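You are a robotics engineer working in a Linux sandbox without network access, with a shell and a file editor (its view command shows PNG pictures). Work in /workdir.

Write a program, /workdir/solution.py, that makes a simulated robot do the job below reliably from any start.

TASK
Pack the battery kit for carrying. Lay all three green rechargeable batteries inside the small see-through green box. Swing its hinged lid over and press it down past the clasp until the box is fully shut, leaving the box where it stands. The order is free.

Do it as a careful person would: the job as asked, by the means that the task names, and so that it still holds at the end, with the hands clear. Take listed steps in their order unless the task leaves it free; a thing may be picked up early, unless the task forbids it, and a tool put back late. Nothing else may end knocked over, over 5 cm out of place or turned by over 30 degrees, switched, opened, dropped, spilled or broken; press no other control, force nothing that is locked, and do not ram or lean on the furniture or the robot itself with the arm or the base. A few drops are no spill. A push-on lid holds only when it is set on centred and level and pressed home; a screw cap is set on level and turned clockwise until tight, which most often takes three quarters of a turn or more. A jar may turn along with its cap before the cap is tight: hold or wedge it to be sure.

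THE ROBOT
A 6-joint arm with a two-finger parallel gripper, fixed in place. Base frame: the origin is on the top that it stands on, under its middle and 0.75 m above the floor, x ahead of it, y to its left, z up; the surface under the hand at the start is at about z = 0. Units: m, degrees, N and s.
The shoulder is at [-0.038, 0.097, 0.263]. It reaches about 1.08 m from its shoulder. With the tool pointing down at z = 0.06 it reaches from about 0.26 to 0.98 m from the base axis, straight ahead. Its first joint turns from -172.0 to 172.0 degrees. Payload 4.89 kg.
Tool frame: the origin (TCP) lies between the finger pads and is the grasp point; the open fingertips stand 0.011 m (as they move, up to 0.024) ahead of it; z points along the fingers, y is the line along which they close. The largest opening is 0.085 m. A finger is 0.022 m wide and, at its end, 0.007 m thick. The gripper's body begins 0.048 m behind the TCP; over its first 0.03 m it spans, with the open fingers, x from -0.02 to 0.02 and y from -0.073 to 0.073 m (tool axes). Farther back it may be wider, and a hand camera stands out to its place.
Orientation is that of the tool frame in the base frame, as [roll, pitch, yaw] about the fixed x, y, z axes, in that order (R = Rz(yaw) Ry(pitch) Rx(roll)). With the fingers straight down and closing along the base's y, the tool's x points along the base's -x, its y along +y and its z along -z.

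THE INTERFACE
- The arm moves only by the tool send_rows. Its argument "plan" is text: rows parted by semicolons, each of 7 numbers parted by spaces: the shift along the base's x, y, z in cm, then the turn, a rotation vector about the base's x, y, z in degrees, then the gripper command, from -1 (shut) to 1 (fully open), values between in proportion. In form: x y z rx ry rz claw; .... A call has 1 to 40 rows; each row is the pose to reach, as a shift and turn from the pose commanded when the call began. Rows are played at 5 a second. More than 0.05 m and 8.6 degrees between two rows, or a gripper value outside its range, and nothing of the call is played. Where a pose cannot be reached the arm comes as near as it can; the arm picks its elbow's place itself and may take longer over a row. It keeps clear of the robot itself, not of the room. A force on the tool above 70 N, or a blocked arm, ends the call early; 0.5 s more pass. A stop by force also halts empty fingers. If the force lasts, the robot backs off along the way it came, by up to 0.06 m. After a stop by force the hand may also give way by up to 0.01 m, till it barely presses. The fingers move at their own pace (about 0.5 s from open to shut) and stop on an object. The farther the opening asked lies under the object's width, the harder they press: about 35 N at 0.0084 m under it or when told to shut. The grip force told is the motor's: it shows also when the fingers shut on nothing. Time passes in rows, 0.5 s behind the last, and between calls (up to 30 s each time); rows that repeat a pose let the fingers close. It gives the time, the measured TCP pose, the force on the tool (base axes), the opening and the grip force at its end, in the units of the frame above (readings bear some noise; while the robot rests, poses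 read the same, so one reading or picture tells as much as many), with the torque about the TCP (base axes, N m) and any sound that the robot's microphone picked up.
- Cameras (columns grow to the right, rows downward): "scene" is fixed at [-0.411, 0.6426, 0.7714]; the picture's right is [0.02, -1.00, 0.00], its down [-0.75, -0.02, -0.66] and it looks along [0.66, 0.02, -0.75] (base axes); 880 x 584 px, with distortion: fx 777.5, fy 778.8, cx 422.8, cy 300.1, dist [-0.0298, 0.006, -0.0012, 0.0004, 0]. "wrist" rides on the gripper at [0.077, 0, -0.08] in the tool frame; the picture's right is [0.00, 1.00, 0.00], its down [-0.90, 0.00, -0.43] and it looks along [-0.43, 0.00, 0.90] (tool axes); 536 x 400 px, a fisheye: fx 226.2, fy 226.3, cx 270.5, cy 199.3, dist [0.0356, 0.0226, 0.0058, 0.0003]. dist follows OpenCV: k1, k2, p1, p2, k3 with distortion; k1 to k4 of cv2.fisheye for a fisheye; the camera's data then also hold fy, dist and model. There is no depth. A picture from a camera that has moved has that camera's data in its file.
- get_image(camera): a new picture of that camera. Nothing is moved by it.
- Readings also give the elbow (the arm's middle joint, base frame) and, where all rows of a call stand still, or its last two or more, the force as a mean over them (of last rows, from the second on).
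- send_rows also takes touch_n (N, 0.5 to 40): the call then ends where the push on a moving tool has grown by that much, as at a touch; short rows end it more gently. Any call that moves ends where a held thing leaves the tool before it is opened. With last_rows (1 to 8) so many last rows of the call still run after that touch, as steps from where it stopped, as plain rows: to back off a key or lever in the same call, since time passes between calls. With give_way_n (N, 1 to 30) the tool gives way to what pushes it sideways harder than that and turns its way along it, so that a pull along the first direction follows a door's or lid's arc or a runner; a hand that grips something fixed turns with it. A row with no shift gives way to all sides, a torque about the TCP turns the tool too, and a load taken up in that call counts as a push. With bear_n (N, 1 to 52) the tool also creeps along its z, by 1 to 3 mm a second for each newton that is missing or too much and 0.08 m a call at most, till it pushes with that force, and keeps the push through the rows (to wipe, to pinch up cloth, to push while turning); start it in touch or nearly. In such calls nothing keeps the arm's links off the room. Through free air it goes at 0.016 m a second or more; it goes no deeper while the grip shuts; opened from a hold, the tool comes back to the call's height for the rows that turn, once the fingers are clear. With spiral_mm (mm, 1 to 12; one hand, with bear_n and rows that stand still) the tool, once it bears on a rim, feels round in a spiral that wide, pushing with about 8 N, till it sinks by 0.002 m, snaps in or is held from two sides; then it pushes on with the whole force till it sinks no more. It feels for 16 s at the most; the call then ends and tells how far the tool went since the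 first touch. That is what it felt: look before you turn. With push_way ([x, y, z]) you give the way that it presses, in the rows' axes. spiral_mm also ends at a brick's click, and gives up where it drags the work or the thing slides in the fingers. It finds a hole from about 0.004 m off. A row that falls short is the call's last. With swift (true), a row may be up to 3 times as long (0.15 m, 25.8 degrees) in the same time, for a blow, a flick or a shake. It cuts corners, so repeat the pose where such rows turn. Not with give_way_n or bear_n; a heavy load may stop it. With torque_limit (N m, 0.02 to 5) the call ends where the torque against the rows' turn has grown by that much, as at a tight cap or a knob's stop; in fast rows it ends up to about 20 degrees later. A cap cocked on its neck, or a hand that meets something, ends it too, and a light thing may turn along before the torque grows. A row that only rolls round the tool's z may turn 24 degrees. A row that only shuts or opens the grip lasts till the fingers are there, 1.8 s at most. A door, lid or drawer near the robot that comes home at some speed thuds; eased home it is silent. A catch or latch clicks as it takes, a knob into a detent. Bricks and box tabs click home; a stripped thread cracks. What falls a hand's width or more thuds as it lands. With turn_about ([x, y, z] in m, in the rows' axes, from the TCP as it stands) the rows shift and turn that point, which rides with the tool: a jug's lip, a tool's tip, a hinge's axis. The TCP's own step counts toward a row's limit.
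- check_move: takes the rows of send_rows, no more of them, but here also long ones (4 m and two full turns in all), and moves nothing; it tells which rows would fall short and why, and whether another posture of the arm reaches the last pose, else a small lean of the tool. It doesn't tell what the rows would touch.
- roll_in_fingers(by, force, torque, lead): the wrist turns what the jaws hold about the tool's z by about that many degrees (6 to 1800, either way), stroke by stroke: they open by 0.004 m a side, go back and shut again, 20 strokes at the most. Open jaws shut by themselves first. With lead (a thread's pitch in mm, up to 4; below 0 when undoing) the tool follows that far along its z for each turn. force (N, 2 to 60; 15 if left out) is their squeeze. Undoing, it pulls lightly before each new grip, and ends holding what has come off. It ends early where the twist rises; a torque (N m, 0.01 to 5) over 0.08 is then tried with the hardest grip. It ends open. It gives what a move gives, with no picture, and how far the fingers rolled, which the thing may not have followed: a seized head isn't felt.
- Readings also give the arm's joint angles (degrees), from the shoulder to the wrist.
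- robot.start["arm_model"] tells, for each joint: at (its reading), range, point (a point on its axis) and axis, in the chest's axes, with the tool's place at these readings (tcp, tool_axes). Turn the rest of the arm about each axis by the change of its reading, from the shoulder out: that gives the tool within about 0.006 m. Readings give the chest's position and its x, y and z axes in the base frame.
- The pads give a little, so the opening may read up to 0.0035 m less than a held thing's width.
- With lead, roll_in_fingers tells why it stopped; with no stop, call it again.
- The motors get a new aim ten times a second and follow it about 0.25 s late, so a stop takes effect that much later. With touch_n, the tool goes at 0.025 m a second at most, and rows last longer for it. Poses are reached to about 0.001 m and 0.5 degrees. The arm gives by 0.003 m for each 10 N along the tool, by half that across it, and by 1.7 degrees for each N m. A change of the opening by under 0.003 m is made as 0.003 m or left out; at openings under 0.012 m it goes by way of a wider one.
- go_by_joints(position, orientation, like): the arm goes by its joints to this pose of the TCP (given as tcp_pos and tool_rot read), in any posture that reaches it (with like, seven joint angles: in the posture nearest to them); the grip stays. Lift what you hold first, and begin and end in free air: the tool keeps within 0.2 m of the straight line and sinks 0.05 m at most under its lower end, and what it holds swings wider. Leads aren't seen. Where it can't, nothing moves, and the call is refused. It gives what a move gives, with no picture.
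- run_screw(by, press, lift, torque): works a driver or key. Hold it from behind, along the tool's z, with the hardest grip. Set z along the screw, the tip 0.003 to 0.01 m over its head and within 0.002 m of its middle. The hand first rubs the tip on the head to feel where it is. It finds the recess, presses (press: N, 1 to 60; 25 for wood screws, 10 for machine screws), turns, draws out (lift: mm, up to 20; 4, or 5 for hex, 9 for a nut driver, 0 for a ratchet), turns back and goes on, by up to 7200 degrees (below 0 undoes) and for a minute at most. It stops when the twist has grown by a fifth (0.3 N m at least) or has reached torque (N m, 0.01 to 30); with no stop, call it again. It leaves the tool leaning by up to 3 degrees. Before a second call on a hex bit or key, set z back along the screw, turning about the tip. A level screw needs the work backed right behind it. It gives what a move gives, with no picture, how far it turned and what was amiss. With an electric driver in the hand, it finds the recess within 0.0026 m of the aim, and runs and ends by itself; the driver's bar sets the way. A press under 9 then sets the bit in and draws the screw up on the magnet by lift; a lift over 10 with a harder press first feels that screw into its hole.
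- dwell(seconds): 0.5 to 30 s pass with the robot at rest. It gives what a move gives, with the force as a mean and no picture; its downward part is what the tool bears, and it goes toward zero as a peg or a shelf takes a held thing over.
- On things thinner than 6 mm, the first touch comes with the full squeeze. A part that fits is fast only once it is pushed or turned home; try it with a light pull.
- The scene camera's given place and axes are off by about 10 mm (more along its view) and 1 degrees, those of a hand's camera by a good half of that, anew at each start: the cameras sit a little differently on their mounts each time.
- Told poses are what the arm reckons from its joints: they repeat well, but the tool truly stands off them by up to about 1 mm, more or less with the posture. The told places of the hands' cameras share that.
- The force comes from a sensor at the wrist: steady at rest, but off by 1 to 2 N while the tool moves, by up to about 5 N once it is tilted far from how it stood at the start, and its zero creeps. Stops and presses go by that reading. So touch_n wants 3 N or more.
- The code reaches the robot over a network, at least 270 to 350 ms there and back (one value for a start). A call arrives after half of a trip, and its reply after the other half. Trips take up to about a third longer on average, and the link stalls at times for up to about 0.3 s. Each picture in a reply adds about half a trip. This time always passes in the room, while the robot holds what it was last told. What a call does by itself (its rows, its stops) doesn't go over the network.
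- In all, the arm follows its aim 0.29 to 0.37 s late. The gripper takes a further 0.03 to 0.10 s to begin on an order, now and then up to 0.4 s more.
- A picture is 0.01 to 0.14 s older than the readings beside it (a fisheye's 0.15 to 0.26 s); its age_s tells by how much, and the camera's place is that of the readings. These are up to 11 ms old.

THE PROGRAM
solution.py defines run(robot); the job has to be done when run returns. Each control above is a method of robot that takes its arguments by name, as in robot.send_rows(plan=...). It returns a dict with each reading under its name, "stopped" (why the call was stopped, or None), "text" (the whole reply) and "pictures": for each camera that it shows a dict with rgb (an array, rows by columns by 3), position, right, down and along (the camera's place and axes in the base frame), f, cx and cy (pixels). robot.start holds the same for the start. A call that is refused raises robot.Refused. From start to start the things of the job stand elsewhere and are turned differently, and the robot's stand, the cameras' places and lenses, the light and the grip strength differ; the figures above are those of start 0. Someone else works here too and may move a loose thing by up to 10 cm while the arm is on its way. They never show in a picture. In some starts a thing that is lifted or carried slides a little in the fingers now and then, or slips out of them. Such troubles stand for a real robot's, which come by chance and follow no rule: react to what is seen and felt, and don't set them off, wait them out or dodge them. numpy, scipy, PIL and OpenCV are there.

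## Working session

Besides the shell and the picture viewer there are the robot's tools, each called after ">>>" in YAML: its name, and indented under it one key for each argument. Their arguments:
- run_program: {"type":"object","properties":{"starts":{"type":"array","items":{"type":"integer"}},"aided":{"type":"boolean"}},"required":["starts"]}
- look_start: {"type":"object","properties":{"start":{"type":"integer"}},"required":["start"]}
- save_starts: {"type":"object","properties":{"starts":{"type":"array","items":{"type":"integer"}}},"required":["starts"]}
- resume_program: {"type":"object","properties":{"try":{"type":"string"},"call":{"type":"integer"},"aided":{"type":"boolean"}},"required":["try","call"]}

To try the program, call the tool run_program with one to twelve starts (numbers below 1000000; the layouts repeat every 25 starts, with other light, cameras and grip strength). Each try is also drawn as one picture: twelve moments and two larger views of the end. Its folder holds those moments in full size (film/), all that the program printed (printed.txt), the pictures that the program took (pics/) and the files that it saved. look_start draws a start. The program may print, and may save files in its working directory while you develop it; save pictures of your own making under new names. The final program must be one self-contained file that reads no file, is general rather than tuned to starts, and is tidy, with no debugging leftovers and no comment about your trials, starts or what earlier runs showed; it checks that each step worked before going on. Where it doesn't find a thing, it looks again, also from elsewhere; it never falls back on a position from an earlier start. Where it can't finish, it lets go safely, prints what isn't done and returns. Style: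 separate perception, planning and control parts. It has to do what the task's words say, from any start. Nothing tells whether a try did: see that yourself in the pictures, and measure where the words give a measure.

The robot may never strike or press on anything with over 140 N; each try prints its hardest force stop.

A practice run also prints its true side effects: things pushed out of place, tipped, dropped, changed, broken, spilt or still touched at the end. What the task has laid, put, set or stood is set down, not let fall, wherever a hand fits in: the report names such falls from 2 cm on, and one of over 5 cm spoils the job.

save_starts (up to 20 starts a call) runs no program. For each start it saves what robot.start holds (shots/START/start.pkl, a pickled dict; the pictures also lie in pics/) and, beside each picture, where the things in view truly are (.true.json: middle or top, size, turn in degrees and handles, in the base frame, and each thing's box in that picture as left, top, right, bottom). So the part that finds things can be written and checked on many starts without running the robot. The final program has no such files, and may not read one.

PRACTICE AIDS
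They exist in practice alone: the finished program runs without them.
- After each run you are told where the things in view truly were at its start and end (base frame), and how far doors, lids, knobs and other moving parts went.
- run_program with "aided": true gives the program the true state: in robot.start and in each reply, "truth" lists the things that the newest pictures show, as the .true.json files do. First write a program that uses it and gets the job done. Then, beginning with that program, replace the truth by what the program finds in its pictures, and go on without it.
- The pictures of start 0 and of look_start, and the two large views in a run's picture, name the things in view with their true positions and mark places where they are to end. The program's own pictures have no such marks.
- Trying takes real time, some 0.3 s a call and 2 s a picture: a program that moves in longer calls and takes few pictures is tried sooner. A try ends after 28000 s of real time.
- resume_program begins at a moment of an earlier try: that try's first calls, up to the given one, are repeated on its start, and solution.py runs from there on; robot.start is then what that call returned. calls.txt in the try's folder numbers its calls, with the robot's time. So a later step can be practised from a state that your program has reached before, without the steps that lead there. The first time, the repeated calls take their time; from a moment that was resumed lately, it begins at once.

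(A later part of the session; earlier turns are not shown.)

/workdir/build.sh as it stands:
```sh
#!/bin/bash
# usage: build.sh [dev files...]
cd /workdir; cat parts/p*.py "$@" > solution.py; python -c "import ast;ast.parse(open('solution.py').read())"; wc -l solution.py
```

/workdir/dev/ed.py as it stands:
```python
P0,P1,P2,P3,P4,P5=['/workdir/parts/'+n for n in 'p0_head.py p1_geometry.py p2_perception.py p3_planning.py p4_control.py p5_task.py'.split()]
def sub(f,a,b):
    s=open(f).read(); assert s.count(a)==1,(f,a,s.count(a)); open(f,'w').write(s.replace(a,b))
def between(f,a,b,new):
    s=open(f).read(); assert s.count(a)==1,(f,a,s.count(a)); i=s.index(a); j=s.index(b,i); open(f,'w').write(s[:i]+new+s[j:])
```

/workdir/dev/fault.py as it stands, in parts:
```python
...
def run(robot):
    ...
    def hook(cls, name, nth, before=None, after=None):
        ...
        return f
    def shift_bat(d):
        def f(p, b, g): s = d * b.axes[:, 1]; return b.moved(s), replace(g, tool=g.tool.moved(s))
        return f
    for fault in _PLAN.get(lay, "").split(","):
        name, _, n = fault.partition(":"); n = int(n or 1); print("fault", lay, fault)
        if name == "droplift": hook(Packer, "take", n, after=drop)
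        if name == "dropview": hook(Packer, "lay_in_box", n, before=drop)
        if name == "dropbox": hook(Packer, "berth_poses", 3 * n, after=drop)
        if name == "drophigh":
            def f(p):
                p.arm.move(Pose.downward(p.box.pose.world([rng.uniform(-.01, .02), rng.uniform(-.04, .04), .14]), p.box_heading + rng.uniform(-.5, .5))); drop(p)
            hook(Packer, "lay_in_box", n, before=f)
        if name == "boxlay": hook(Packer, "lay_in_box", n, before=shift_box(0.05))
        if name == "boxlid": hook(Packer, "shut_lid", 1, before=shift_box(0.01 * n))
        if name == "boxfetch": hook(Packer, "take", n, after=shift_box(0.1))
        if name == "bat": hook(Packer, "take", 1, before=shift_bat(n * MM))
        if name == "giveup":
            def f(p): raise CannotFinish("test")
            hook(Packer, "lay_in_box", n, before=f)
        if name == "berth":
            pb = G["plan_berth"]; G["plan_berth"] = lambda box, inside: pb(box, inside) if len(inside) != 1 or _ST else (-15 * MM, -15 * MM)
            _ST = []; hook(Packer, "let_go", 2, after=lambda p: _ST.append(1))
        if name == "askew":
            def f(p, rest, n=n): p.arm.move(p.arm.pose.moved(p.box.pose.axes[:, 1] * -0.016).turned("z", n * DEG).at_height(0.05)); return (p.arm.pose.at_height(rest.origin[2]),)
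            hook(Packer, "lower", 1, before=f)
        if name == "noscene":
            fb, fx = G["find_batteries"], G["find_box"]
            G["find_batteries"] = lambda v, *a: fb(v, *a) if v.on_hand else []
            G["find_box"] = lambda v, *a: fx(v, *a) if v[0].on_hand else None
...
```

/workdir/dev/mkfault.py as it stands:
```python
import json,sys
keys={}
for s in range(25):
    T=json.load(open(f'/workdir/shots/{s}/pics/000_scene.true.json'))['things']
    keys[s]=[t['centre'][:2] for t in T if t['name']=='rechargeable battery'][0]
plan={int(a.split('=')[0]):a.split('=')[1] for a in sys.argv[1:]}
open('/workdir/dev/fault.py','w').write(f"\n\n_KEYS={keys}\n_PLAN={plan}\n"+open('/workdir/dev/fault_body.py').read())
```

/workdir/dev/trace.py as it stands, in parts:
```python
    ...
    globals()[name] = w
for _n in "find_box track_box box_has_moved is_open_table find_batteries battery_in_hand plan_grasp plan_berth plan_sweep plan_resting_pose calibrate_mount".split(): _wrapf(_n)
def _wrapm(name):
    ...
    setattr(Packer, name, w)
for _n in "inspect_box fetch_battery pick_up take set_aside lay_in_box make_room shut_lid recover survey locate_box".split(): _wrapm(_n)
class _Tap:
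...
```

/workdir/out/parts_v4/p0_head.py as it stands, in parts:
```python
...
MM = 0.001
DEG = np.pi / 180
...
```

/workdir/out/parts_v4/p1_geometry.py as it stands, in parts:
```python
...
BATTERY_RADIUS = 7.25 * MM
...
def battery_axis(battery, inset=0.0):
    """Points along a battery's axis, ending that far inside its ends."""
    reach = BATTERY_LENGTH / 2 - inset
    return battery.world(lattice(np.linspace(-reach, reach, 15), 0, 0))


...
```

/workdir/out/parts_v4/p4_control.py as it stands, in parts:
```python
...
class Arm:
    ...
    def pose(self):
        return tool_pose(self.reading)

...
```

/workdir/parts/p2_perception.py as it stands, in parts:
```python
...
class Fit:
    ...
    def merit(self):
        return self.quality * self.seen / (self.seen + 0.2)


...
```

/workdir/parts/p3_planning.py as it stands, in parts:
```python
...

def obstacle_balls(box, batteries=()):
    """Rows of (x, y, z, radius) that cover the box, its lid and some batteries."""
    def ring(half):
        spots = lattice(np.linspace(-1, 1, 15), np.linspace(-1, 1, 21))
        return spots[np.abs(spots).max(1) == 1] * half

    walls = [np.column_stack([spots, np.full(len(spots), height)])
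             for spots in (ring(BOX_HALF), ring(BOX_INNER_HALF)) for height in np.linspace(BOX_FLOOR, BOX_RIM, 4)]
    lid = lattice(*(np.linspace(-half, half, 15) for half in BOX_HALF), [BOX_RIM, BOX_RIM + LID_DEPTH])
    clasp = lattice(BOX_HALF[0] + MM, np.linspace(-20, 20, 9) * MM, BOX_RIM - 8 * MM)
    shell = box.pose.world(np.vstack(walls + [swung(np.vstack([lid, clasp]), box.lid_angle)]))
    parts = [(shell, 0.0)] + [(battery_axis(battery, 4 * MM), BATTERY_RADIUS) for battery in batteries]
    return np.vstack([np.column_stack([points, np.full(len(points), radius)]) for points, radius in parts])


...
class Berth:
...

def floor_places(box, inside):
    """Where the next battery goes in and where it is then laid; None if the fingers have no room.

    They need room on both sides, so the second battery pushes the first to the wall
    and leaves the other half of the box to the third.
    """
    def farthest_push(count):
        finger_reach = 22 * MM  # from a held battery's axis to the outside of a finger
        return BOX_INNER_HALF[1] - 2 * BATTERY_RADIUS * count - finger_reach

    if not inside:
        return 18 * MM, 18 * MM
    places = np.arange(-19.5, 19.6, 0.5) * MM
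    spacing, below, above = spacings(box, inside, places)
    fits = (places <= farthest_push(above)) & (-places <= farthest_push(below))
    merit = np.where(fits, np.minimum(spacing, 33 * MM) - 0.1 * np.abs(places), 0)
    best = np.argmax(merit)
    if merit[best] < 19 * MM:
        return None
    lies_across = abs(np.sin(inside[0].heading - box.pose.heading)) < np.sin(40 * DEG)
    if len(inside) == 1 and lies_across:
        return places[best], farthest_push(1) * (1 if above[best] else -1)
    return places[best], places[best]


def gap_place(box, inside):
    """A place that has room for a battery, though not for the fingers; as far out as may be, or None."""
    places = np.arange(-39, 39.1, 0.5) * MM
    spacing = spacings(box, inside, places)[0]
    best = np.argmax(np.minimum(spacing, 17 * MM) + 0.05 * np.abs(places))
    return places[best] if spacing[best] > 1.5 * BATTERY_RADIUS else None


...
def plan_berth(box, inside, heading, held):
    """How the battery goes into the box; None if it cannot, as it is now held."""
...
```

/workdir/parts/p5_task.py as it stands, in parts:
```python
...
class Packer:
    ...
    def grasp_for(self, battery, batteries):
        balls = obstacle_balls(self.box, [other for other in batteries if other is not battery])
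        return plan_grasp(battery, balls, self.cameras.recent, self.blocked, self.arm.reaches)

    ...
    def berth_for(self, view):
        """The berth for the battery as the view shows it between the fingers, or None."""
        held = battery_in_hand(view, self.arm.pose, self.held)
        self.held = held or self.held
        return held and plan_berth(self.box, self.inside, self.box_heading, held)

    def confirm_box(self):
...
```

```bash
cd /workdir/dev && python - <<'E'
from ed import *
between(P3,'''    if merit[best] < 19 * MM:''','def gap_place','''    can_roll = all(abs(np.sin(battery.heading - box.pose.heading)) < np.sin(40 * DEG) for battery in inside)
    if spacing[best] < (20 * MM if can_roll else 30 * MM) or not fits[best]:
        return None
    if len(inside) == 1 and can_roll:
        return places[best], farthest_push(1) * (1 if above[best] else -1)
    return places[best], places[best]


''')
sub(P3,'''    merit = np.where(fits, np.minimum(spacing, 33 * MM) - 0.1 * np.abs(places), 0)
    best = np.argmax(merit)
''','''    best = np.argmax(fits * (np.minimum(spacing, 33 * MM) - 0.1 * np.abs(places)))
''')
sub(P5,'''        self.held = held or self.held
        return held and plan_berth(self.box, self.inside, self.box_heading, held)
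''','''        berth = held and plan_berth(self.box, self.inside, self.box_heading, held)
        if held and not berth:
            self.held = held
        return berth
''')
F='/workdir/dev/fault_body.py'
sub(F,'hook(Packer, "berth_poses", 3 * n, after=drop)','hook(Packer, "berth_for", 3 * n, after=drop)\n        if name == "dropmid": hook(Packer, "berth_for", 3 * n - 1, after=drop)')
sub(F,'pb = G["plan_berth"]; G["plan_berth"] =','pb = G["floor_places"]; G["floor_places"] =')
T='/workdir/dev/trace.py'
sub(T,'plan_berth plan_sweep','floor_places')
sub(T,'lay_in_box make_room shut_lid','lay_in_box shut_lid')
E
cd .. && python dev/mkfault.py 0=drophigh:1 4=dropmid:1 8=dropmid:2 11=askew:85,boxlid:6 14=drophigh:2 3=dropmid:3 5=dropmid:1 7=berth && ./build.sh dev/trace.py dev/fault.py
```

```text
1575 solution.py
```

>>> run_program:
  starts: [0,4,8,11,14,3,5,7]
  aided: true

```text
start 0: the program ran to its end; ended at 196 s after 112 calls; force stops 0; side effects: none; picture: runs/018_start0/film.png
truly, at the start (base frame, m): rechargeable battery middle [0.28, 0.678, 0.007], turned -91.0 degrees; green box top [0.114, 0.75, 0.002], turned 90.0 degrees; rechargeable battery middle [0.226, 0.591, 0.007], turned 77.0 degrees; rechargeable battery middle [-0.019, 0.899, 0.007], turned 23.0 degrees; green box lid middle [0.056, 0.75, 0.055], turned to 115.0 degrees (shut 0.0, open 115.0); artificial plant middle [0.283, 0.284, 0.031], turned -129.0 degrees; plush puppy middle [0.44, 0.281, 0.018]; tub lid middle [0.559, 0.405, 0.105], turned -90.0 degrees; plush flower middle [0.292, 0.151, 0.018]; striped plush pig middle [0.384, 0.149, 0.026]; storage tub middle [0.559, 0.405, 0.052], turned -90.0 degrees; light button middle [0.454, 0.168,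 0.014], slid to -0.0 (shut 0.0, open 0.003); drive stick middle [0.412, 0.096, 0.037], turned to -0.0 degrees (shut 0.0, open 25.0); remote control middle [0.441, 0.129, 0.012], turned -136.0 degrees
truly, at the end (base frame, m): rechargeable battery middle [0.111, 0.764, 0.009], turned 2.0 degrees; green box top [0.112, 0.752, 0.002], turned 91.0 degrees; rechargeable battery middle [0.114, 0.793, 0.009], turned -179.0 degrees; rechargeable battery middle [0.112, 0.734, 0.009], turned 2.0 degrees; green box lid middle [0.115, 0.752, 0.028], turned to -0.0 degrees (shut 0.0, open 115.0); green box middle [0.113, 0.752, 0.011], turned 91.0 degrees; test button middle [0.264, 1.02, 0.021], slid to -0.0 (shut 0.0, open 0.003); battery tester middle [0.304, 1.02, 0.016], turned -90.0 degrees; tester spring middle [0.29, 1.045, 0.025], slid to -0.0 (shut 0.0, open 0.003)
truly, parts that move: green box lid turns from 0 (shut) to 115 (open) degrees: 115 at the start, -0 to 115 on the way, -0 at the end; light button slides from 0 (shut) to 3 (open) mm: -0 at the start, -0 to -0 on the way, -0 at the end; drive stick turns from 0 (shut) to 25 (open) degrees: -0 at the start, -0 to -0 on the way, -0 at the end; test button slides from 0 (shut) to 3 (open) mm: -0 at the start, -0 to -0 on the way, -0 at the end; tester spring slides from 0 (shut) to 3 (open) mm: -0 at the start, -0 to -0 on the way, -0 at the end
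fault 0 drophigh:1
Trying again: the battery slipped out of the fingers.
Done: the three batteries lie in the box, and its lid is shut.

start 4: the program ran to its end; ended at 327 s after 188 calls; force stops 0; side effects: nimh cell was dropped, not set down; picture: runs/018_start4/film.png
truly, at the start (base frame, m): rechargeable battery middle [0.808, 0.095, 0.007], turned -106.0 degrees; green box top [0.721, 0.15, 0.002], turned -180.0 degrees; rechargeable battery middle [0.847, 0.16, 0.007], turned -155.0 degrees; rechargeable battery middle [0.69, 0.06, 0.007], turned -22.0 degrees; green box lid middle [0.721, 0.092, 0.055], turned to 115.0 degrees (shut 0.0, open 115.0)
truly, at the end (base frame, m): rechargeable battery middle [0.741, 0.149, 0.009], turned 91.0 degrees; green box top [0.722, 0.15, 0.002], turned -180.0 degrees; rechargeable battery middle [0.681, 0.147, 0.009], turned 90.0 degrees; rechargeable battery middle [0.711, 0.147, 0.009], turned -89.0 degrees; green box lid middle [0.722, 0.153, 0.028], turned to -0.0 degrees (shut 0.0, open 115.0); green box middle [0.722, 0.15, 0.011], turned -180.0 degrees; battery tester middle [0.451, 0.34, 0.016], turned 0.0 degrees; artificial plant middle [1.066, 0.283, 0.031], turned -39.0 degrees
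truly, parts that move: green box lid turns from 0 (shut) to 115 (open) degrees: 115 at the start, -0 to 115 on the way, -0 at the end; test button slides from 0 (shut) to 3 (open) mm: -0 at the start, -0 to -0 on the way, -0 at the end; tester spring slides from 0 (shut) to 3 (open) mm: -0 at the start, -0 to -0 on the way, -0 at the end; light button slides from 0 (shut) to 3 (open) mm: -0 at the start, -0 to -0 on the way, -0 at the end; tester needle turns from 0 (shut) to 85 (open) degrees: 0 at the start, 0 to 0 on the way, 0 at the end
fault 4 dropmid:1
Trying again: the battery slipped out of the fingers.
Done: the three batteries lie in the box, and its lid is shut.

start 8: the program ran to its end; ended at 264 s after 162 calls; force stops 0; side effects: none; picture: runs/018_start8/film.png
truly, at the start (base frame, m): rechargeable battery middle [0.799, 0.066, 0.007], turned -167.0 degrees; green box top [0.6, 0.103, 0.002], turned -180.0 degrees; rechargeable battery middle [0.463, 0.133, 0.007], turned 125.0 degrees; rechargeable battery middle [0.638, 0.036, 0.007], turned -171.0 degrees; green box lid middle [0.6, 0.045, 0.055], turned to 115.0 degrees (shut 0.0, open 115.0); green box middle [0.6, 0.103, 0.011], turned -180.0 degrees; test button middle [0.33, 0.253, 0.021], slid to -0.0 (shut 0.0, open 0.003); battery tester middle [0.33, 0.293, 0.016], turned 0.0 degrees; screwdriver middle [0.187, 0.195, 0.008], turned 20.0 degrees
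truly, at the end (base frame, m): rechargeable battery middle [0.563, 0.102, 0.009], turned 90.0 degrees; green box top [0.6, 0.103, 0.002], turned 180.0 degrees; rechargeable battery middle [0.59, 0.103, 0.009], turned 90.0 degrees; rechargeable battery middle [0.62, 0.103, 0.009], turned 89.0 degrees; green box lid middle [0.6, 0.106, 0.028], turned to -0.0 degrees (shut 0.0, open 115.0); green box middle [0.6, 0.103, 0.011], turned 180.0 degrees; test button middle [0.33, 0.253, 0.021], slid to -0.0 (shut 0.0, open 0.003); battery tester middle [0.33, 0.293, 0.016], turned 0.0 degrees
truly, parts that move: green box lid turns from 0 (shut) to 115 (open) degrees: 115 at the start, -0 to 115 on the way, -0 at the end; test button slides from 0 (shut) to 3 (open) mm: -0 at the start, -0 to -0 on the way, -0 at the end; tester spring slides from 0 (shut) to 3 (open) mm: -0 at the start, -0 to -0 on the way, -0 at the end; tester needle turns from 0 (shut) to 85 (open) degrees: 0 at the start, 0 to 0 on the way, 0 at the end; charger switch slides from 0 (shut) to 14 (open) mm: 0 at the start, 0 to 0 on the way, 0 at the end
fault 8 dropmid:2
Trying again: the battery slipped out of the fingers.
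Done: the three batteries lie in the box, and its lid is shut.

start 11: the program ran to its end; ended at 209 s after 126 calls; force stops 0; side effects: none; picture: runs/018_start11/film.png
truly, at the start (base frame, m): rechargeable battery middle [0.556, 0.146, 0.007], turned -157.0 degrees; green box top [0.489, 0.43, 0.002], turned 45.0 degrees; rechargeable battery middle [0.75, 0.442, 0.007], turned 129.0 degrees; rechargeable battery middle [0.731, 0.639, 0.007], turned -80.0 degrees; green box lid middle [0.448, 0.471, 0.055], turned to 115.0 degrees (shut 0.0, open 115.0); green box middle [0.49, 0.43, 0.011], turned 45.0 degrees
truly, at the end (base frame, m): rechargeable battery middle [0.491, 0.43, 0.009], turned -130.0 degrees; green box top [0.49, 0.43, 0.002], turned 45.0 degrees; rechargeable battery middle [0.464, 0.401, 0.009], turned -45.0 degrees; rechargeable battery middle [0.517, 0.457, 0.009], turned -46.0 degrees; green box lid middle [0.492, 0.428, 0.028], turned to -0.0 degrees (shut 0.0, open 115.0); green box middle [0.49, 0.43, 0.011], turned 45.0 degrees; test button middle [0.786, 0.515, 0.021], slid to -0.0 (shut 0.0, open 0.003); battery tester middle [0.815, 0.486, 0.016], turned -135.0 degrees; tester spring middle [0.823, 0.514, 0.025], slid to -0.0 (shut 0.0, open 0.003)
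truly, parts that move: green box lid turns from 0 (shut) to 115 (open) degrees: 115 at the start, -0 to 115 on the way, -0 at the end; test button slides from 0 (shut) to 3 (open) mm: -0 at the start, -0 to -0 on the way, -0 at the end; tester spring slides from 0 (shut) to 3 (open) mm: -0 at the start, -0 to -0 on the way, -0 at the end; charger switch slides from 0 (shut) to 14 (open) mm: 0 at the start, 0 to 0 on the way, 0 at the end; front charger spring slides from 0 (shut) to 3 (open) mm: -0 at the start, -0 to -0 on the way, -0 at the end; back charger spring slides from 0 (shut) to 3 (open) mm: -0 at the start, -0 to -0 on the way, -0 at the end; tester needle turns from 0 (shut) to 85 (open) degrees: 0 at the start, 0 to 0 on the way, 0 at the end
fault 11 askew:85
fault 11 boxlid:6
Trying again: the box has been moved.
Done: the three batteries lie in the box, and its lid is shut.

start 14: the program ran to its end; ended at 243 s after 144 calls; force stops 0; side effects: none; picture: runs/018_start14/film.png
truly, at the start (base frame, m): rechargeable battery middle [0.846, -0.185, 0.007], turned -63.0 degrees; green box top [0.584, -0.264, 0.002], turned 135.0 degrees; rechargeable battery middle [0.741, -0.172, 0.007], turned 11.0 degrees; rechargeable battery middle [0.562, -0.009, 0.007], turned 99.0 degrees; green box lid middle [0.543, -0.305, 0.055], turned to 115.0 degrees (shut 0.0, open 115.0); battery tester middle [0.527, 0.061, 0.016], turned -45.0 degrees; test button middle [0.499, 0.033, 0.021], slid to -0.0 (shut 0.0, open 0.003); battery charger middle [0.431, 0.177, 0.02], turned -45.0 degrees; back charger spring middle [0.436, 0.218, 0.033], slid to -0.0 (shut 0.0, open 0.003); front charger spring middle [0.41, 0.192, 0.033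], slid to -0.0 (shut 0.0, open 0.003); charger switch middle [0.393, 0.173, 0.03], slid to 0.0 (shut 0.0, open 0.014); battery charger plug middle [0.6, 0.374, 0.11], turned -45.0 degrees; green box middle [0.585, -0.264, 0.011], turned 135.0 degrees; screwdriver middle [0.357, 0.093, 0.008], turned -25.0 degrees; battery charger cord middle [0.537, 0.314, 0.016]
truly, at the end (base frame, m): rechargeable battery middle [0.555, -0.238, 0.009], turned -136.0 degrees; green box top [0.587, -0.264, 0.002], turned 134.0 degrees; rechargeable battery middle [0.6, -0.278, 0.009], turned -135.0 degrees; rechargeable battery middle [0.577, -0.257, 0.009], turned 41.0 degrees; green box lid middle [0.589, -0.262, 0.028], turned to -0.0 degrees (shut 0.0, open 115.0); green box middle [0.587, -0.264, 0.011], turned 134.0 degrees; test button middle [0.499, 0.033, 0.021], slid to -0.0 (shut 0.0, open 0.003); battery tester middle [0.527, 0.061, 0.016], turned -45.0 degrees
truly, parts that move: green box lid turns from 0 (shut) to 115 (open) degrees: 115 at the start, -0 to 115 on the way, -0 at the end; test button slides from 0 (shut) to 3 (open) mm: -0 at the start, -0 to -0 on the way, -0 at the end; back charger spring slides from 0 (shut) to 3 (open) mm: -0 at the start, -0 to -0 on the way, -0 at the end; front charger spring slides from 0 (shut) to 3 (open) mm: -0 at the start, -0 to -0 on the way, -0 at the end; charger switch slides from 0 (shut) to 14 (open) mm: 0 at the start, 0 to 0 on the way, 0 at the end; tester spring slides from 0 (shut) to 3 (open) mm: -0 at the start, -0 to -0 on the way, -0 at the end; tester needle turns from 0 (shut) to 85 (open) degrees: 0 at the start, 0 to 0 on the way, 0 at the end
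fault 14 drophigh:2
Trying again: the battery slipped out of the fingers.
Done: the three batteries lie in the box, and its lid is shut.

start 3: the program ran to its end; ended at 198 s after 115 calls; force stops 0; side effects: nimh cell was dropped, not set down; picture: runs/018_start3/film.png
truly, at the start (base frame, m): rechargeable battery middle [0.533, -0.054, 0.007], turned -157.0 degrees; green box top [0.667, 0.1, 0.002], turned 0.0 degrees; rechargeable battery middle [0.602, -0.055, 0.007], turned 92.0 degrees; rechargeable battery middle [0.844, -0.062, 0.007], turned -123.0 degrees; green box lid middle [0.667, 0.157, 0.055], turned to 115.0 degrees (shut 0.0, open 115.0)
truly, at the end (base frame, m): rechargeable battery middle [0.708, 0.1, 0.009], turned -90.0 degrees; green box top [0.667, 0.1, 0.002], turned 0.0 degrees; rechargeable battery middle [0.647, 0.095, 0.009], turned -90.0 degrees; rechargeable battery middle [0.678, 0.1, 0.009], turned -90.0 degrees; green box lid middle [0.667, 0.096, 0.028], turned to -0.0 degrees (shut 0.0, open 115.0); green box middle [0.667, 0.099, 0.011], turned 0.0 degrees; test button middle [0.937, -0.05, 0.021], slid to -0.0 (shut 0.0, open 0.003); artificial plant middle [0.384, -0.033, 0.031], turned 141.0 degrees; battery tester middle [0.937, -0.09, 0.016], turned 180.0 degrees; tester spring middle [0.962, -0.076, 0.025], slid to -0.0 (shut 0.0, open 0.003); tester needle middle [0.946, -0.112, 0.02], turned to 0.0 degrees (shut 0.0, open 85.0)
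truly, parts that move: green box lid turns from 0 (shut) to 115 (open) degrees: 115 at the start, -0 to 115 on the way, -0 at the end; test button slides from 0 (shut) to 3 (open) mm: -0 at the start, -0 to -0 on the way, -0 at the end; tester spring slides from 0 (shut) to 3 (open) mm: -0 at the start, -0 to -0 on the way, -0 at the end; tester needle turns from 0 (shut) to 85 (open) degrees: 0 at the start, 0 to 0 on the way, 0 at the end; light button slides from 0 (shut) to 3 (open) mm: -0 at the start, -0 to -0 on the way, -0 at the end; drive stick turns from 0 (shut) to 25 (open) degrees: -0 at the start, -0 to -0 on the way, -0 at the end
fault 3 dropmid:3
Trying again: the battery slipped out of the fingers.
Done: the three batteries lie in the box, and its lid is shut.

start 5: the program ran to its end; ended at 244 s after 140 calls; force stops 0; side effects: none; picture: runs/018_start5/film.png
truly, at the start (base frame, m): rechargeable battery middle [0.376, -0.51, 0.007], turned -124.0 degrees; green box top [0.504, -0.345, 0.002], turned 135.0 degrees; rechargeable battery middle [0.549, -0.102, 0.007], turned -109.0 degrees; rechargeable battery middle [0.378, -0.398, 0.007], turned -172.0 degrees; green box lid middle [0.463, -0.386, 0.055], turned to 115.0 degrees (shut 0.0, open 115.0); green box middle [0.504, -0.345, 0.011], turned 135.0 degrees; test button middle [0.419, -0.048, 0.021], slid to -0.0 (shut 0.0, open 0.003); tester spring middle [0.419, -0.012, 0.025], slid to -0.0 (shut 0.0, open 0.003); battery tester middle [0.447, -0.02, 0.016], turned -45.0 degrees; screwdriver middle [0.276, 0.013, 0.008], turned -25.0 degrees
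truly, at the end (base frame, m): rechargeable battery middle [0.519, -0.36, 0.009], turned -135.0 degrees; green box top [0.505, -0.345, 0.002], turned 135.0 degrees; rechargeable battery middle [0.476, -0.316, 0.009], turned 45.0 degrees; rechargeable battery middle [0.497, -0.339, 0.009], turned 44.0 degrees; green box lid middle [0.507, -0.342, 0.028], turned to -0.0 degrees (shut 0.0, open 115.0); green box middle [0.506, -0.344, 0.011], turned 135.0 degrees; test button middle [0.419, -0.048, 0.021], slid to -0.0 (shut 0.0, open 0.003); battery tester middle [0.447, -0.02, 0.016], turned -45.0 degrees; tester spring middle [0.419, -0.012, 0.025], slid to -0.0 (shut 0.0, open 0.003)
truly, parts that move: green box lid turns from 0 (shut) to 115 (open) degrees: 115 at the start, -0 to 115 on the way, -0 at the end; test button slides from 0 (shut) to 3 (open) mm: -0 at the start, -0 to -0 on the way, -0 at the end; tester spring slides from 0 (shut) to 3 (open) mm: -0 at the start, -0 to -0 on the way, -0 at the end; charger switch slides from 0 (shut) to 14 (open) mm: 0 at the start, 0 to 0 on the way, 0 at the end; front charger spring slides from 0 (shut) to 3 (open) mm: -0 at the start, -0 to -0 on the way, -0 at the end; back charger spring slides from 0 (shut) to 3 (open) mm: -0 at the start, -0 to -0 on the way, -0 at the end; tester needle turns from 0 (shut) to 85 (open) degrees: 0 at the start, 0 to 0 on the way, 0 at the end
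fault 5 dropmid:1
Trying again: the battery slipped out of the fingers.
Done: the three batteries lie in the box, and its lid is shut.

start 7: the program ran to its end; ended at 187 s after 114 calls; force stops 0; side effects: none; picture: runs/018_start7/film.png
truly, at the start (base frame, m): rechargeable battery middle [0.648, -0.431, 0.007], turned -133.0 degrees; green box top [0.489, -0.359, 0.002], turned 135.0 degrees; rechargeable battery middle [0.532, 0.038, 0.007], turned 160.0 degrees; rechargeable battery middle [0.22, -0.244, 0.007], turned 59.0 degrees; green box lid middle [0.449, -0.4, 0.055], turned to 115.0 degrees (shut 0.0, open 115.0); test button middle [0.404, -0.062, 0.021], slid to -0.0 (shut 0.0, open 0.003); battery tester middle [0.433, -0.034, 0.016], turned -45.0 degrees; tester spring middle [0.405, -0.026, 0.025], slid to -0.0 (shut 0.0, open 0.003); green box middle [0.49, -0.359, 0.011], turned 135.0 degrees; screwdriver middle [0.262, -0.001, 0.008], turned -25.0 degrees; charger switch middle [0.393, 0.173, 0.03], slid to 0.0 (shut 0.0, open 0.014); battery charger middle [0.431, 0.177, 0.02], turned -45.0 degrees; front charger spring middle [0.41, 0.192, 0.033], slid to -0.0 (shut 0.0, open 0.003); back charger spring middle [0.436, 0.218, 0.033], slid to -0.0 (shut 0.0, open 0.003)
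truly, at the end (base frame, m): rechargeable battery middle [0.478, -0.347, 0.009], turned 45.0 degrees; green box top [0.49, -0.36, 0.002], turned 135.0 degrees; rechargeable battery middle [0.517, -0.388, 0.009], turned 45.0 degrees; rechargeable battery middle [0.501, -0.371, 0.009], turned 45.0 degrees; green box lid middle [0.492, -0.358, 0.028], turned to -0.0 degrees (shut 0.0, open 115.0); green box middle [0.49, -0.359, 0.011], turned 135.0 degrees; test button middle [0.404, -0.062, 0.021], slid to -0.0 (shut 0.0, open 0.003); battery tester middle [0.433, -0.034, 0.016], turned -45.0 degrees
truly, parts that move: green box lid turns from 0 (shut) to 115 (open) degrees: 115 at the start, -0 to 115 on the way, -0 at the end; test button slides from 0 (shut) to 3 (open) mm: -0 at the start, -0 to -0 on the way, -0 at the end; tester spring slides from 0 (shut) to 3 (open) mm: -0 at the start, -0 to -0 on the way, -0 at the end; charger switch slides from 0 (shut) to 14 (open) mm: 0 at the start, 0 to 0 on the way, 0 at the end; front charger spring slides from 0 (shut) to 3 (open) mm: -0 at the start, -0 to -0 on the way, -0 at the end; back charger spring slides from 0 (shut) to 3 (open) mm: -0 at the start, -0 to -0 on the way, -0 at the end; tester needle turns from 0 (shut) to 85 (open) degrees: 0 at the start, 0 to 0 on the way, 0 at the end
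fault 7 berth
Done: the three batteries lie in the box, and its lid is shut.
```

```bash
cd /workdir && for s in 4 8 5 3 14; do echo == $s; grep -A34 FAULT runs/018_start$s/log.txt | grep -E 'FAULT|^(pick_up|fetch|lay_in|shut|take|!!)|plan_grasp' | cut -c1-170 | head -9; done
```

```text
== 4
   FAULT after berth_for
!! lay_in_box: the battery slipped out of the fingers
   plan_grasp -> Grasp(P(706.4,138.6,29.0 h-82 t5) o20 c1.47) (0.3s)
pick_up t=63.5
   plan_grasp -> Grasp(P(706.4,138.6,29.0 h-82 t5) o20 c1.47) (0.3s)
   plan_grasp -> Grasp(P(706.7,139.8,29.0 h-82 t5) o20 c1.06) (0.2s)
take t=73.3
lay_in_box t=95.3 inside []
== 8
   FAULT after berth_for
!! lay_in_box: the battery slipped out of the fingers
   plan_grasp -> Grasp(P(618.8,106.8,27.5 h89 t0) o20 c1.78) (0.3s)
pick_up t=102.2
   plan_grasp -> Grasp(P(618.8,106.8,27.5 h89 t0) o20 c1.78) (0.3s)
   plan_grasp -> Grasp(P(618.5,106.9,27.5 h89 t0) o20 c1.68) (0.3s)
take t=106.1
lay_in_box t=122.1 inside [P(-0.4,16.7,9.2 h-0 t0)]
== 5
   FAULT after berth_for
!! lay_in_box: the battery slipped out of the fingers
   plan_grasp -> Grasp(P(511.5,-353.5,29.0 h84 t10) o24 c1.71) (0.3s)
pick_up t=70.1
   plan_grasp -> Grasp(P(511.5,-353.5,29.0 h84 t10) o24 c1.71) (0.3s)
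   plan_grasp -> Grasp(P(511.9,-352.8,29.0 h84 t10) o24 c1.46) (0.2s)
take t=75.1
lay_in_box t=93.0 inside []
== 3
   FAULT after berth_for
!! lay_in_box: the battery slipped out of the fingers
   plan_grasp -> None (0.8s)
shut_lid t=170.5 inside [P(-0.3,41.0,9.2 h1 t0) P(4.6,-20.4,9.2 h0 t0) P(-0.0,10.3,9.2 h1 t0)]
== 14
   FAULT lay_in_box
lay_in_box t=100.5 inside [P(-0.6,18.5,9.3 h180 t0)]
!! set_aside: the battery slipped out of the fingers
!! lay_in_box: the battery slipped out of the fingers
   plan_grasp -> Grasp(P(593.1,-270.8,30.5 h170 t11) o20 c3.02) (0.4s)
pick_up t=108.7
   plan_grasp -> Grasp(P(593.1,-270.8,30.5 h170 t11) o20 c3.02) (0.4s)
   plan_grasp -> Grasp(P(593.7,-271.7,30.5 h170 t11) o20 c2.90) (0.4s)
take t=116.3
```

```bash
cd /workdir && grep -A200 FAULT runs/018_start4/log.txt | grep -v -E 'track_box|pic |check|box_has' | cut -c1-170 | head -70
```

```text
   FAULT after berth_for
      #36 rows t=55.2 P(702.9,156.0,139.2 h90 t4) F[-0.7, 0.4, 0.9] w0.0295  ['heard: thud']
!! lay_in_box: the battery slipped out of the fingers
recover t=56.9
inspect_box t=61.5
   find_batteries -> [P(808.6,96.5,7.2 h-106 t0) P(704.1,142.3,9.3 h-82 t0)] (0.4s)
   plan_grasp -> Grasp(P(706.4,138.6,29.0 h-82 t5) o20 c1.47) (0.3s)
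pick_up t=63.5
   plan_grasp -> Grasp(P(706.4,138.6,29.0 h-82 t5) o20 c1.47) (0.3s)
   find_batteries -> [P(808.7,97.6,7.2 h-105 t0) P(691.6,61.5,7.2 h-21 t0) P(704.4,143.5,9.3 h-82 t0)] (0.5s)
   plan_grasp -> Grasp(P(706.7,139.8,29.0 h-82 t5) o20 c1.06) (0.2s)
take t=73.3
      #52 rows t=83.2 P(707.2,140.1,29.0 h-82 t5) F[-1.0, 0.6, 0.9] w0.0209  []
inspect_box t=87.6
   find_batteries -> [P(808.5,96.6,7.2 h-105 t0)] (0.3s)
lay_in_box t=95.3 inside []
   battery_in_hand -> P(-0.2,0.6,19.7 h0 t6) (0.0s)
   floor_places -> [18.0 18.0] (0.0s)
   battery_in_hand -> P(-0.7,0.6,19.9 h0 t5) (0.0s)
   floor_places -> [18.0 18.0] (0.0s)
   battery_in_hand -> P(-1.2,0.6,19.9 h0 t5) (0.0s)
   floor_places -> [18.0 18.0] (0.0s)
      #64 rows t=106.0 P(703.2,151.6,29.6 h91 t2) F[-0.4, 0.6, 0.0] w0.014 stopped in row 13: the force on the tool changed by as much as was asked; the commanded pose no
inspect_box t=110.3
   find_batteries -> [P(808.5,96.4,7.2 h-106 t0) P(702.6,149.1,9.3 h91 t0)] (0.5s)
fetch_battery t=112.4 inside [P(-0.7,18.9,9.2 h0 t0)]
survey t=112.4
   find_batteries -> [P(704.6,149.1,9.3 h88 t0) P(691.4,61.6,7.2 h-21 t0)] (0.2s)
   plan_grasp -> Grasp(P(691.1,60.7,25.1 h-111 t20) o59 c4.28) (0.7s)
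pick_up t=118.2
   plan_grasp -> Grasp(P(691.1,60.7,25.1 h-111 t20) o59 c4.28) (0.7s)
   find_batteries -> [P(808.7,96.5,7.2 h-106 t0) P(690.9,61.7,7.2 h-21 t0)] (0.2s)
   plan_grasp -> Grasp(P(690.6,60.9,25.1 h-111 t20) o59 c4.23) (0.7s)
take t=124.0
      #81 rows t=134.6 P(691.1,61.3,25.4 h-111 t20) F[-2.2, 0.1, 0.2] w0.0596  []
set_aside t=139.7
   plan_resting_pose -> P(675.6,-9.6,24.6 h-111 t0) (0.1s)
      #87 rows t=148.4 P(676.2,-10.0,24.4 h-111 t0) F[-0.1, 0.1, 1.7] w0.0504 stopped in row 18: the force on the tool changed by as much as was asked; the commanded pose
inspect_box t=152.9
   find_batteries -> [P(808.4,96.4,7.2 h-106 t0) P(702.5,149.0,9.3 h93 t0)] (0.3s)
fetch_battery t=159.8 inside [P(-0.7,19.0,9.2 h2 t0)]
survey t=159.8
   find_batteries -> [P(672.8,-14.9,7.2 h-21 t0) P(702.4,147.9,9.3 h86 t0)] (0.2s)
   plan_grasp -> Grasp(P(672.8,-14.9,25.5 h159 t0) o24 c0.01) (0.0s)
pick_up t=165.2
   plan_grasp -> Grasp(P(672.8,-14.9,25.5 h159 t0) o24 c0.01) (0.0s)
   find_batteries -> [P(805.7,95.4,7.2 h-107 t0) P(673.2,-15.3,7.2 h-21 t0) P(701.6,148.0,9.3 h89 t0)] (0.5s)
   plan_grasp -> Grasp(P(673.2,-15.3,25.5 h159 t0) o24 c0.01) (0.0s)
take t=168.7
      #105 rows t=178.5 P(673.8,-15.6,25.1 h159 t0) F[-0.1, 0.8, 2.3] w0.0248  []
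inspect_box t=183.0
   find_batteries -> [P(808.7,96.5,7.2 h-106 t0) P(702.8,148.9,9.3 h91 t0)] (0.5s)
lay_in_box t=186.5 inside [P(-0.8,18.7,9.2 h1 t0)]
   battery_in_hand -> P(1.2,0.1,18.0 h-180 t4) (0.0s)
   floor_places -> [-14.5 11.0] (0.0s)
   battery_in_hand -> P(2.2,0.1,17.9 h-180 t6) (0.0s)
   floor_places -> [-14.5 11.0] (0.0s)
   battery_in_hand -> P(2.2,0.1,17.9 h-180 t6) (0.0s)
   floor_places -> [-14.5 11.0] (0.0s)
      #116 rows t=197.4 P(736.3,149.5,29.5 h91 t6) F[0.1, 1.0, 0.8] w0.014 stopped in row 13: the force on the tool changed by as much as was asked; the commanded pose no
      #119 rows t=204.0 P(710.8,148.6,29.4 h91 t6) F[0.0, 0.4, 1.8] w0.014 stopped in row 3: the force on the tool changed by as much as was asked; the commanded pose now
inspect_box t=208.2
   find_batteries -> [P(808.3,96.2,7.2 h-106 t0) P(680.8,147.3,9.3 h91 t0) P(709.4,146.3,9.3 h-87 t0)] (0.5s)
fetch_battery t=210.3 inside [P(-2.4,40.7,9.2 h1 t0) P(-3.6,12.1,9.2 h-178 t0)]
survey t=210.3
   find_batteries -> [P(809.2,95.8,7.2 h-106 t0) P(679.9,147.0,9.3 h91 t0) P(712.6,146.8,9.3 h-84 t0)] (0.4s)
   plan_grasp -> Grasp(P(809.2,95.8,22.6 h164 t0) o59 c2.01) (0.3s)
pick_up t=216.2
   plan_grasp -> Grasp(P(809.2,95.8,22.6 h164 t0) o59 c2.01) (0.3s)
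   find_batteries -> [P(809.0,96.3,7.2 h-104 t0) P(710.8,146.5,9.3 h-88 t0) P(681.9,147.1,9.3 h91 t0)] (0.4s)
```

```bash
cd /workdir && grep -A300 'pick_up t=216' runs/018_start4/log.txt | grep -v -E 'track_box|pic |check|box_has|floor_pl' | cut -c1-170 | head -50; grep -n heard runs/018_start4/log.txt | cut -c1-200; grep -n heard runs/018_start{8,5}/log.txt | cut -c1-200
```

```text
pick_up t=216.2
   plan_grasp -> Grasp(P(809.2,95.8,22.6 h164 t0) o59 c2.01) (0.3s)
   find_batteries -> [P(809.0,96.3,7.2 h-104 t0) P(710.8,146.5,9.3 h-88 t0) P(681.9,147.1,9.3 h91 t0)] (0.4s)
   plan_grasp -> Grasp(P(809.0,96.3,22.6 h166 t0) o59 c2.01) (0.3s)
take t=220.9
      #136 rows t=231.6 P(808.3,96.9,22.9 h166 t0) F[-1.0, 0.1, 0.7] w0.0589  []
set_aside t=236.7
   plan_resting_pose -> P(838.8,7.3,23.3 h106 t0) (0.1s)
      #142 rows t=246.3 P(839.7,7.2,23.5 h106 t0) F[0.0, -0.4, 1.8] w0.0504 stopped in row 18: the force on the tool changed by as much as was asked; the commanded pose n
inspect_box t=250.8
   find_batteries -> [P(839.3,9.3,7.2 h-169 t0) P(681.1,147.5,9.3 h91 t0) P(710.2,146.8,9.3 h-89 t0)] (0.4s)
fetch_battery t=253.2 inside [P(-2.2,40.8,9.2 h1 t0) P(-3.1,11.8,9.2 h-180 t0)]
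survey t=253.2
   find_batteries -> [P(839.8,7.5,7.2 h-165 t0) P(710.3,146.2,9.3 h-89 t0) P(681.2,146.7,9.3 h91 t0)] (0.6s)
   plan_grasp -> Grasp(P(839.8,7.5,25.5 h-165 t0) o24 c0.29) (0.0s)
pick_up t=259.2
   plan_grasp -> Grasp(P(839.8,7.5,25.5 h-165 t0) o24 c0.29) (0.0s)
   find_batteries -> [P(840.3,7.4,7.2 h-166 t0) P(681.9,145.1,9.3 h94 t0)] (0.7s)
   plan_grasp -> Grasp(P(840.3,7.4,25.5 h-166 t0) o24 c0.05) (0.0s)
take t=263.0
      #159 rows t=272.9 P(840.6,7.4,25.8 h-166 t0) F[-0.2, 0.0, 1.0] w0.0248  []
inspect_box t=277.4
   find_batteries -> [P(709.6,146.7,9.3 h-87 t0) P(680.6,147.5,9.3 h91 t0)] (0.4s)
lay_in_box t=281.7 inside [P(-3.2,11.9,9.2 h-178 t0) P(-1.9,41.0,9.2 h-0 t0)]
   battery_in_hand -> P(2.1,0.0,18.4 h-0 t4) (0.0s)
   battery_in_hand -> P(1.6,0.0,18.5 h-0 t2) (0.0s)
   battery_in_hand -> P(2.1,0.0,18.4 h-0 t4) (0.0s)
      #170 rows t=292.5 P(741.0,150.1,29.2 h91 t4) F[0.0, 0.0, 2.0] w0.014 stopped in row 13: the force on the tool changed by as much as was asked; the commanded pose no
inspect_box t=296.8
   find_batteries -> [P(740.8,150.2,9.3 h90 t0) P(681.0,147.6,9.3 h91 t0) P(709.7,146.7,9.3 h-87 t0)] (0.3s)
shut_lid t=298.9 inside [P(0.0,-18.9,9.2 h-0 t0) P(-2.2,40.9,9.2 h1 t0) P(-3.2,12.2,9.2 h-178 t0)]
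      #183 rows t=320.5 P(722.0,165.8,54.0 h90 t0) F[-0.9, 0.5, 2.6] w0.0 stopped in row 13: the force on the tool changed by as much as was asked; the commanded pose now
inspect_box t=322.4
39:      #36 rows t=55.2 P(702.9,156.0,139.2 h90 t4) F[-0.7, 0.4, 0.9] w0.0295  ['heard: thud']
180:      #183 rows t=320.5 P(722.0,165.8,54.0 h90 t0) F[-0.9, 0.5, 2.6] w0.0 stopped in row 13: the force on the tool changed by as much as was asked; the commanded pose now lies on the r ['heard: th
runs/018_start8/log.txt:70:      #63 rows t=93.9 P(617.2,106.1,139.9 h90 t2) F[0.3, -0.1, 0.0] w0.0296  ['heard: thud']
runs/018_start8/log.txt:160:      #157 rows t=257.4 P(601.1,117.1,53.8 h90 t0) F[0.6, -0.2, 2.3] w0.0 stopped in row 13: the force on the tool changed by as much as was asked; the commanded pose now l
runs/018_start5/log.txt:38:      #36 rows t=61.3 P(494.3,-329.0,139.6 h44 t2) F[0.8, -0.6, 0.4] w0.0296  ['heard: thud']
```

```bash
cd /workdir && grep -h -o "\['heard.*" runs/018_*/log.txt | sort | uniq -c; cd dev && python - <<'E'
from ed import *
sub(P3,'''def obstacle_balls(box, batteries=()):
    """Rows of (x, y, z, radius) that cover the box, its lid and some batteries."""''','''def obstacle_balls(box, batteries=(), give=0.0):
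    """Rows of (x, y, z, radius) that cover the box, its lid and some batteries, less what these give way."""''')
sub(P3,'(battery_axis(battery, 4 * MM), BATTERY_RADIUS) for','(battery_axis(battery, 4 * MM), BATTERY_RADIUS - give) for')
sub(P5,'if other is not battery])\n        return plan_grasp','if other is not battery], give=2 * MM)\n        return plan_grasp')
E
cd .. && ./build.sh dev/trace.py
```

```text
     11 ['heard: thud']
1511 solution.py
```

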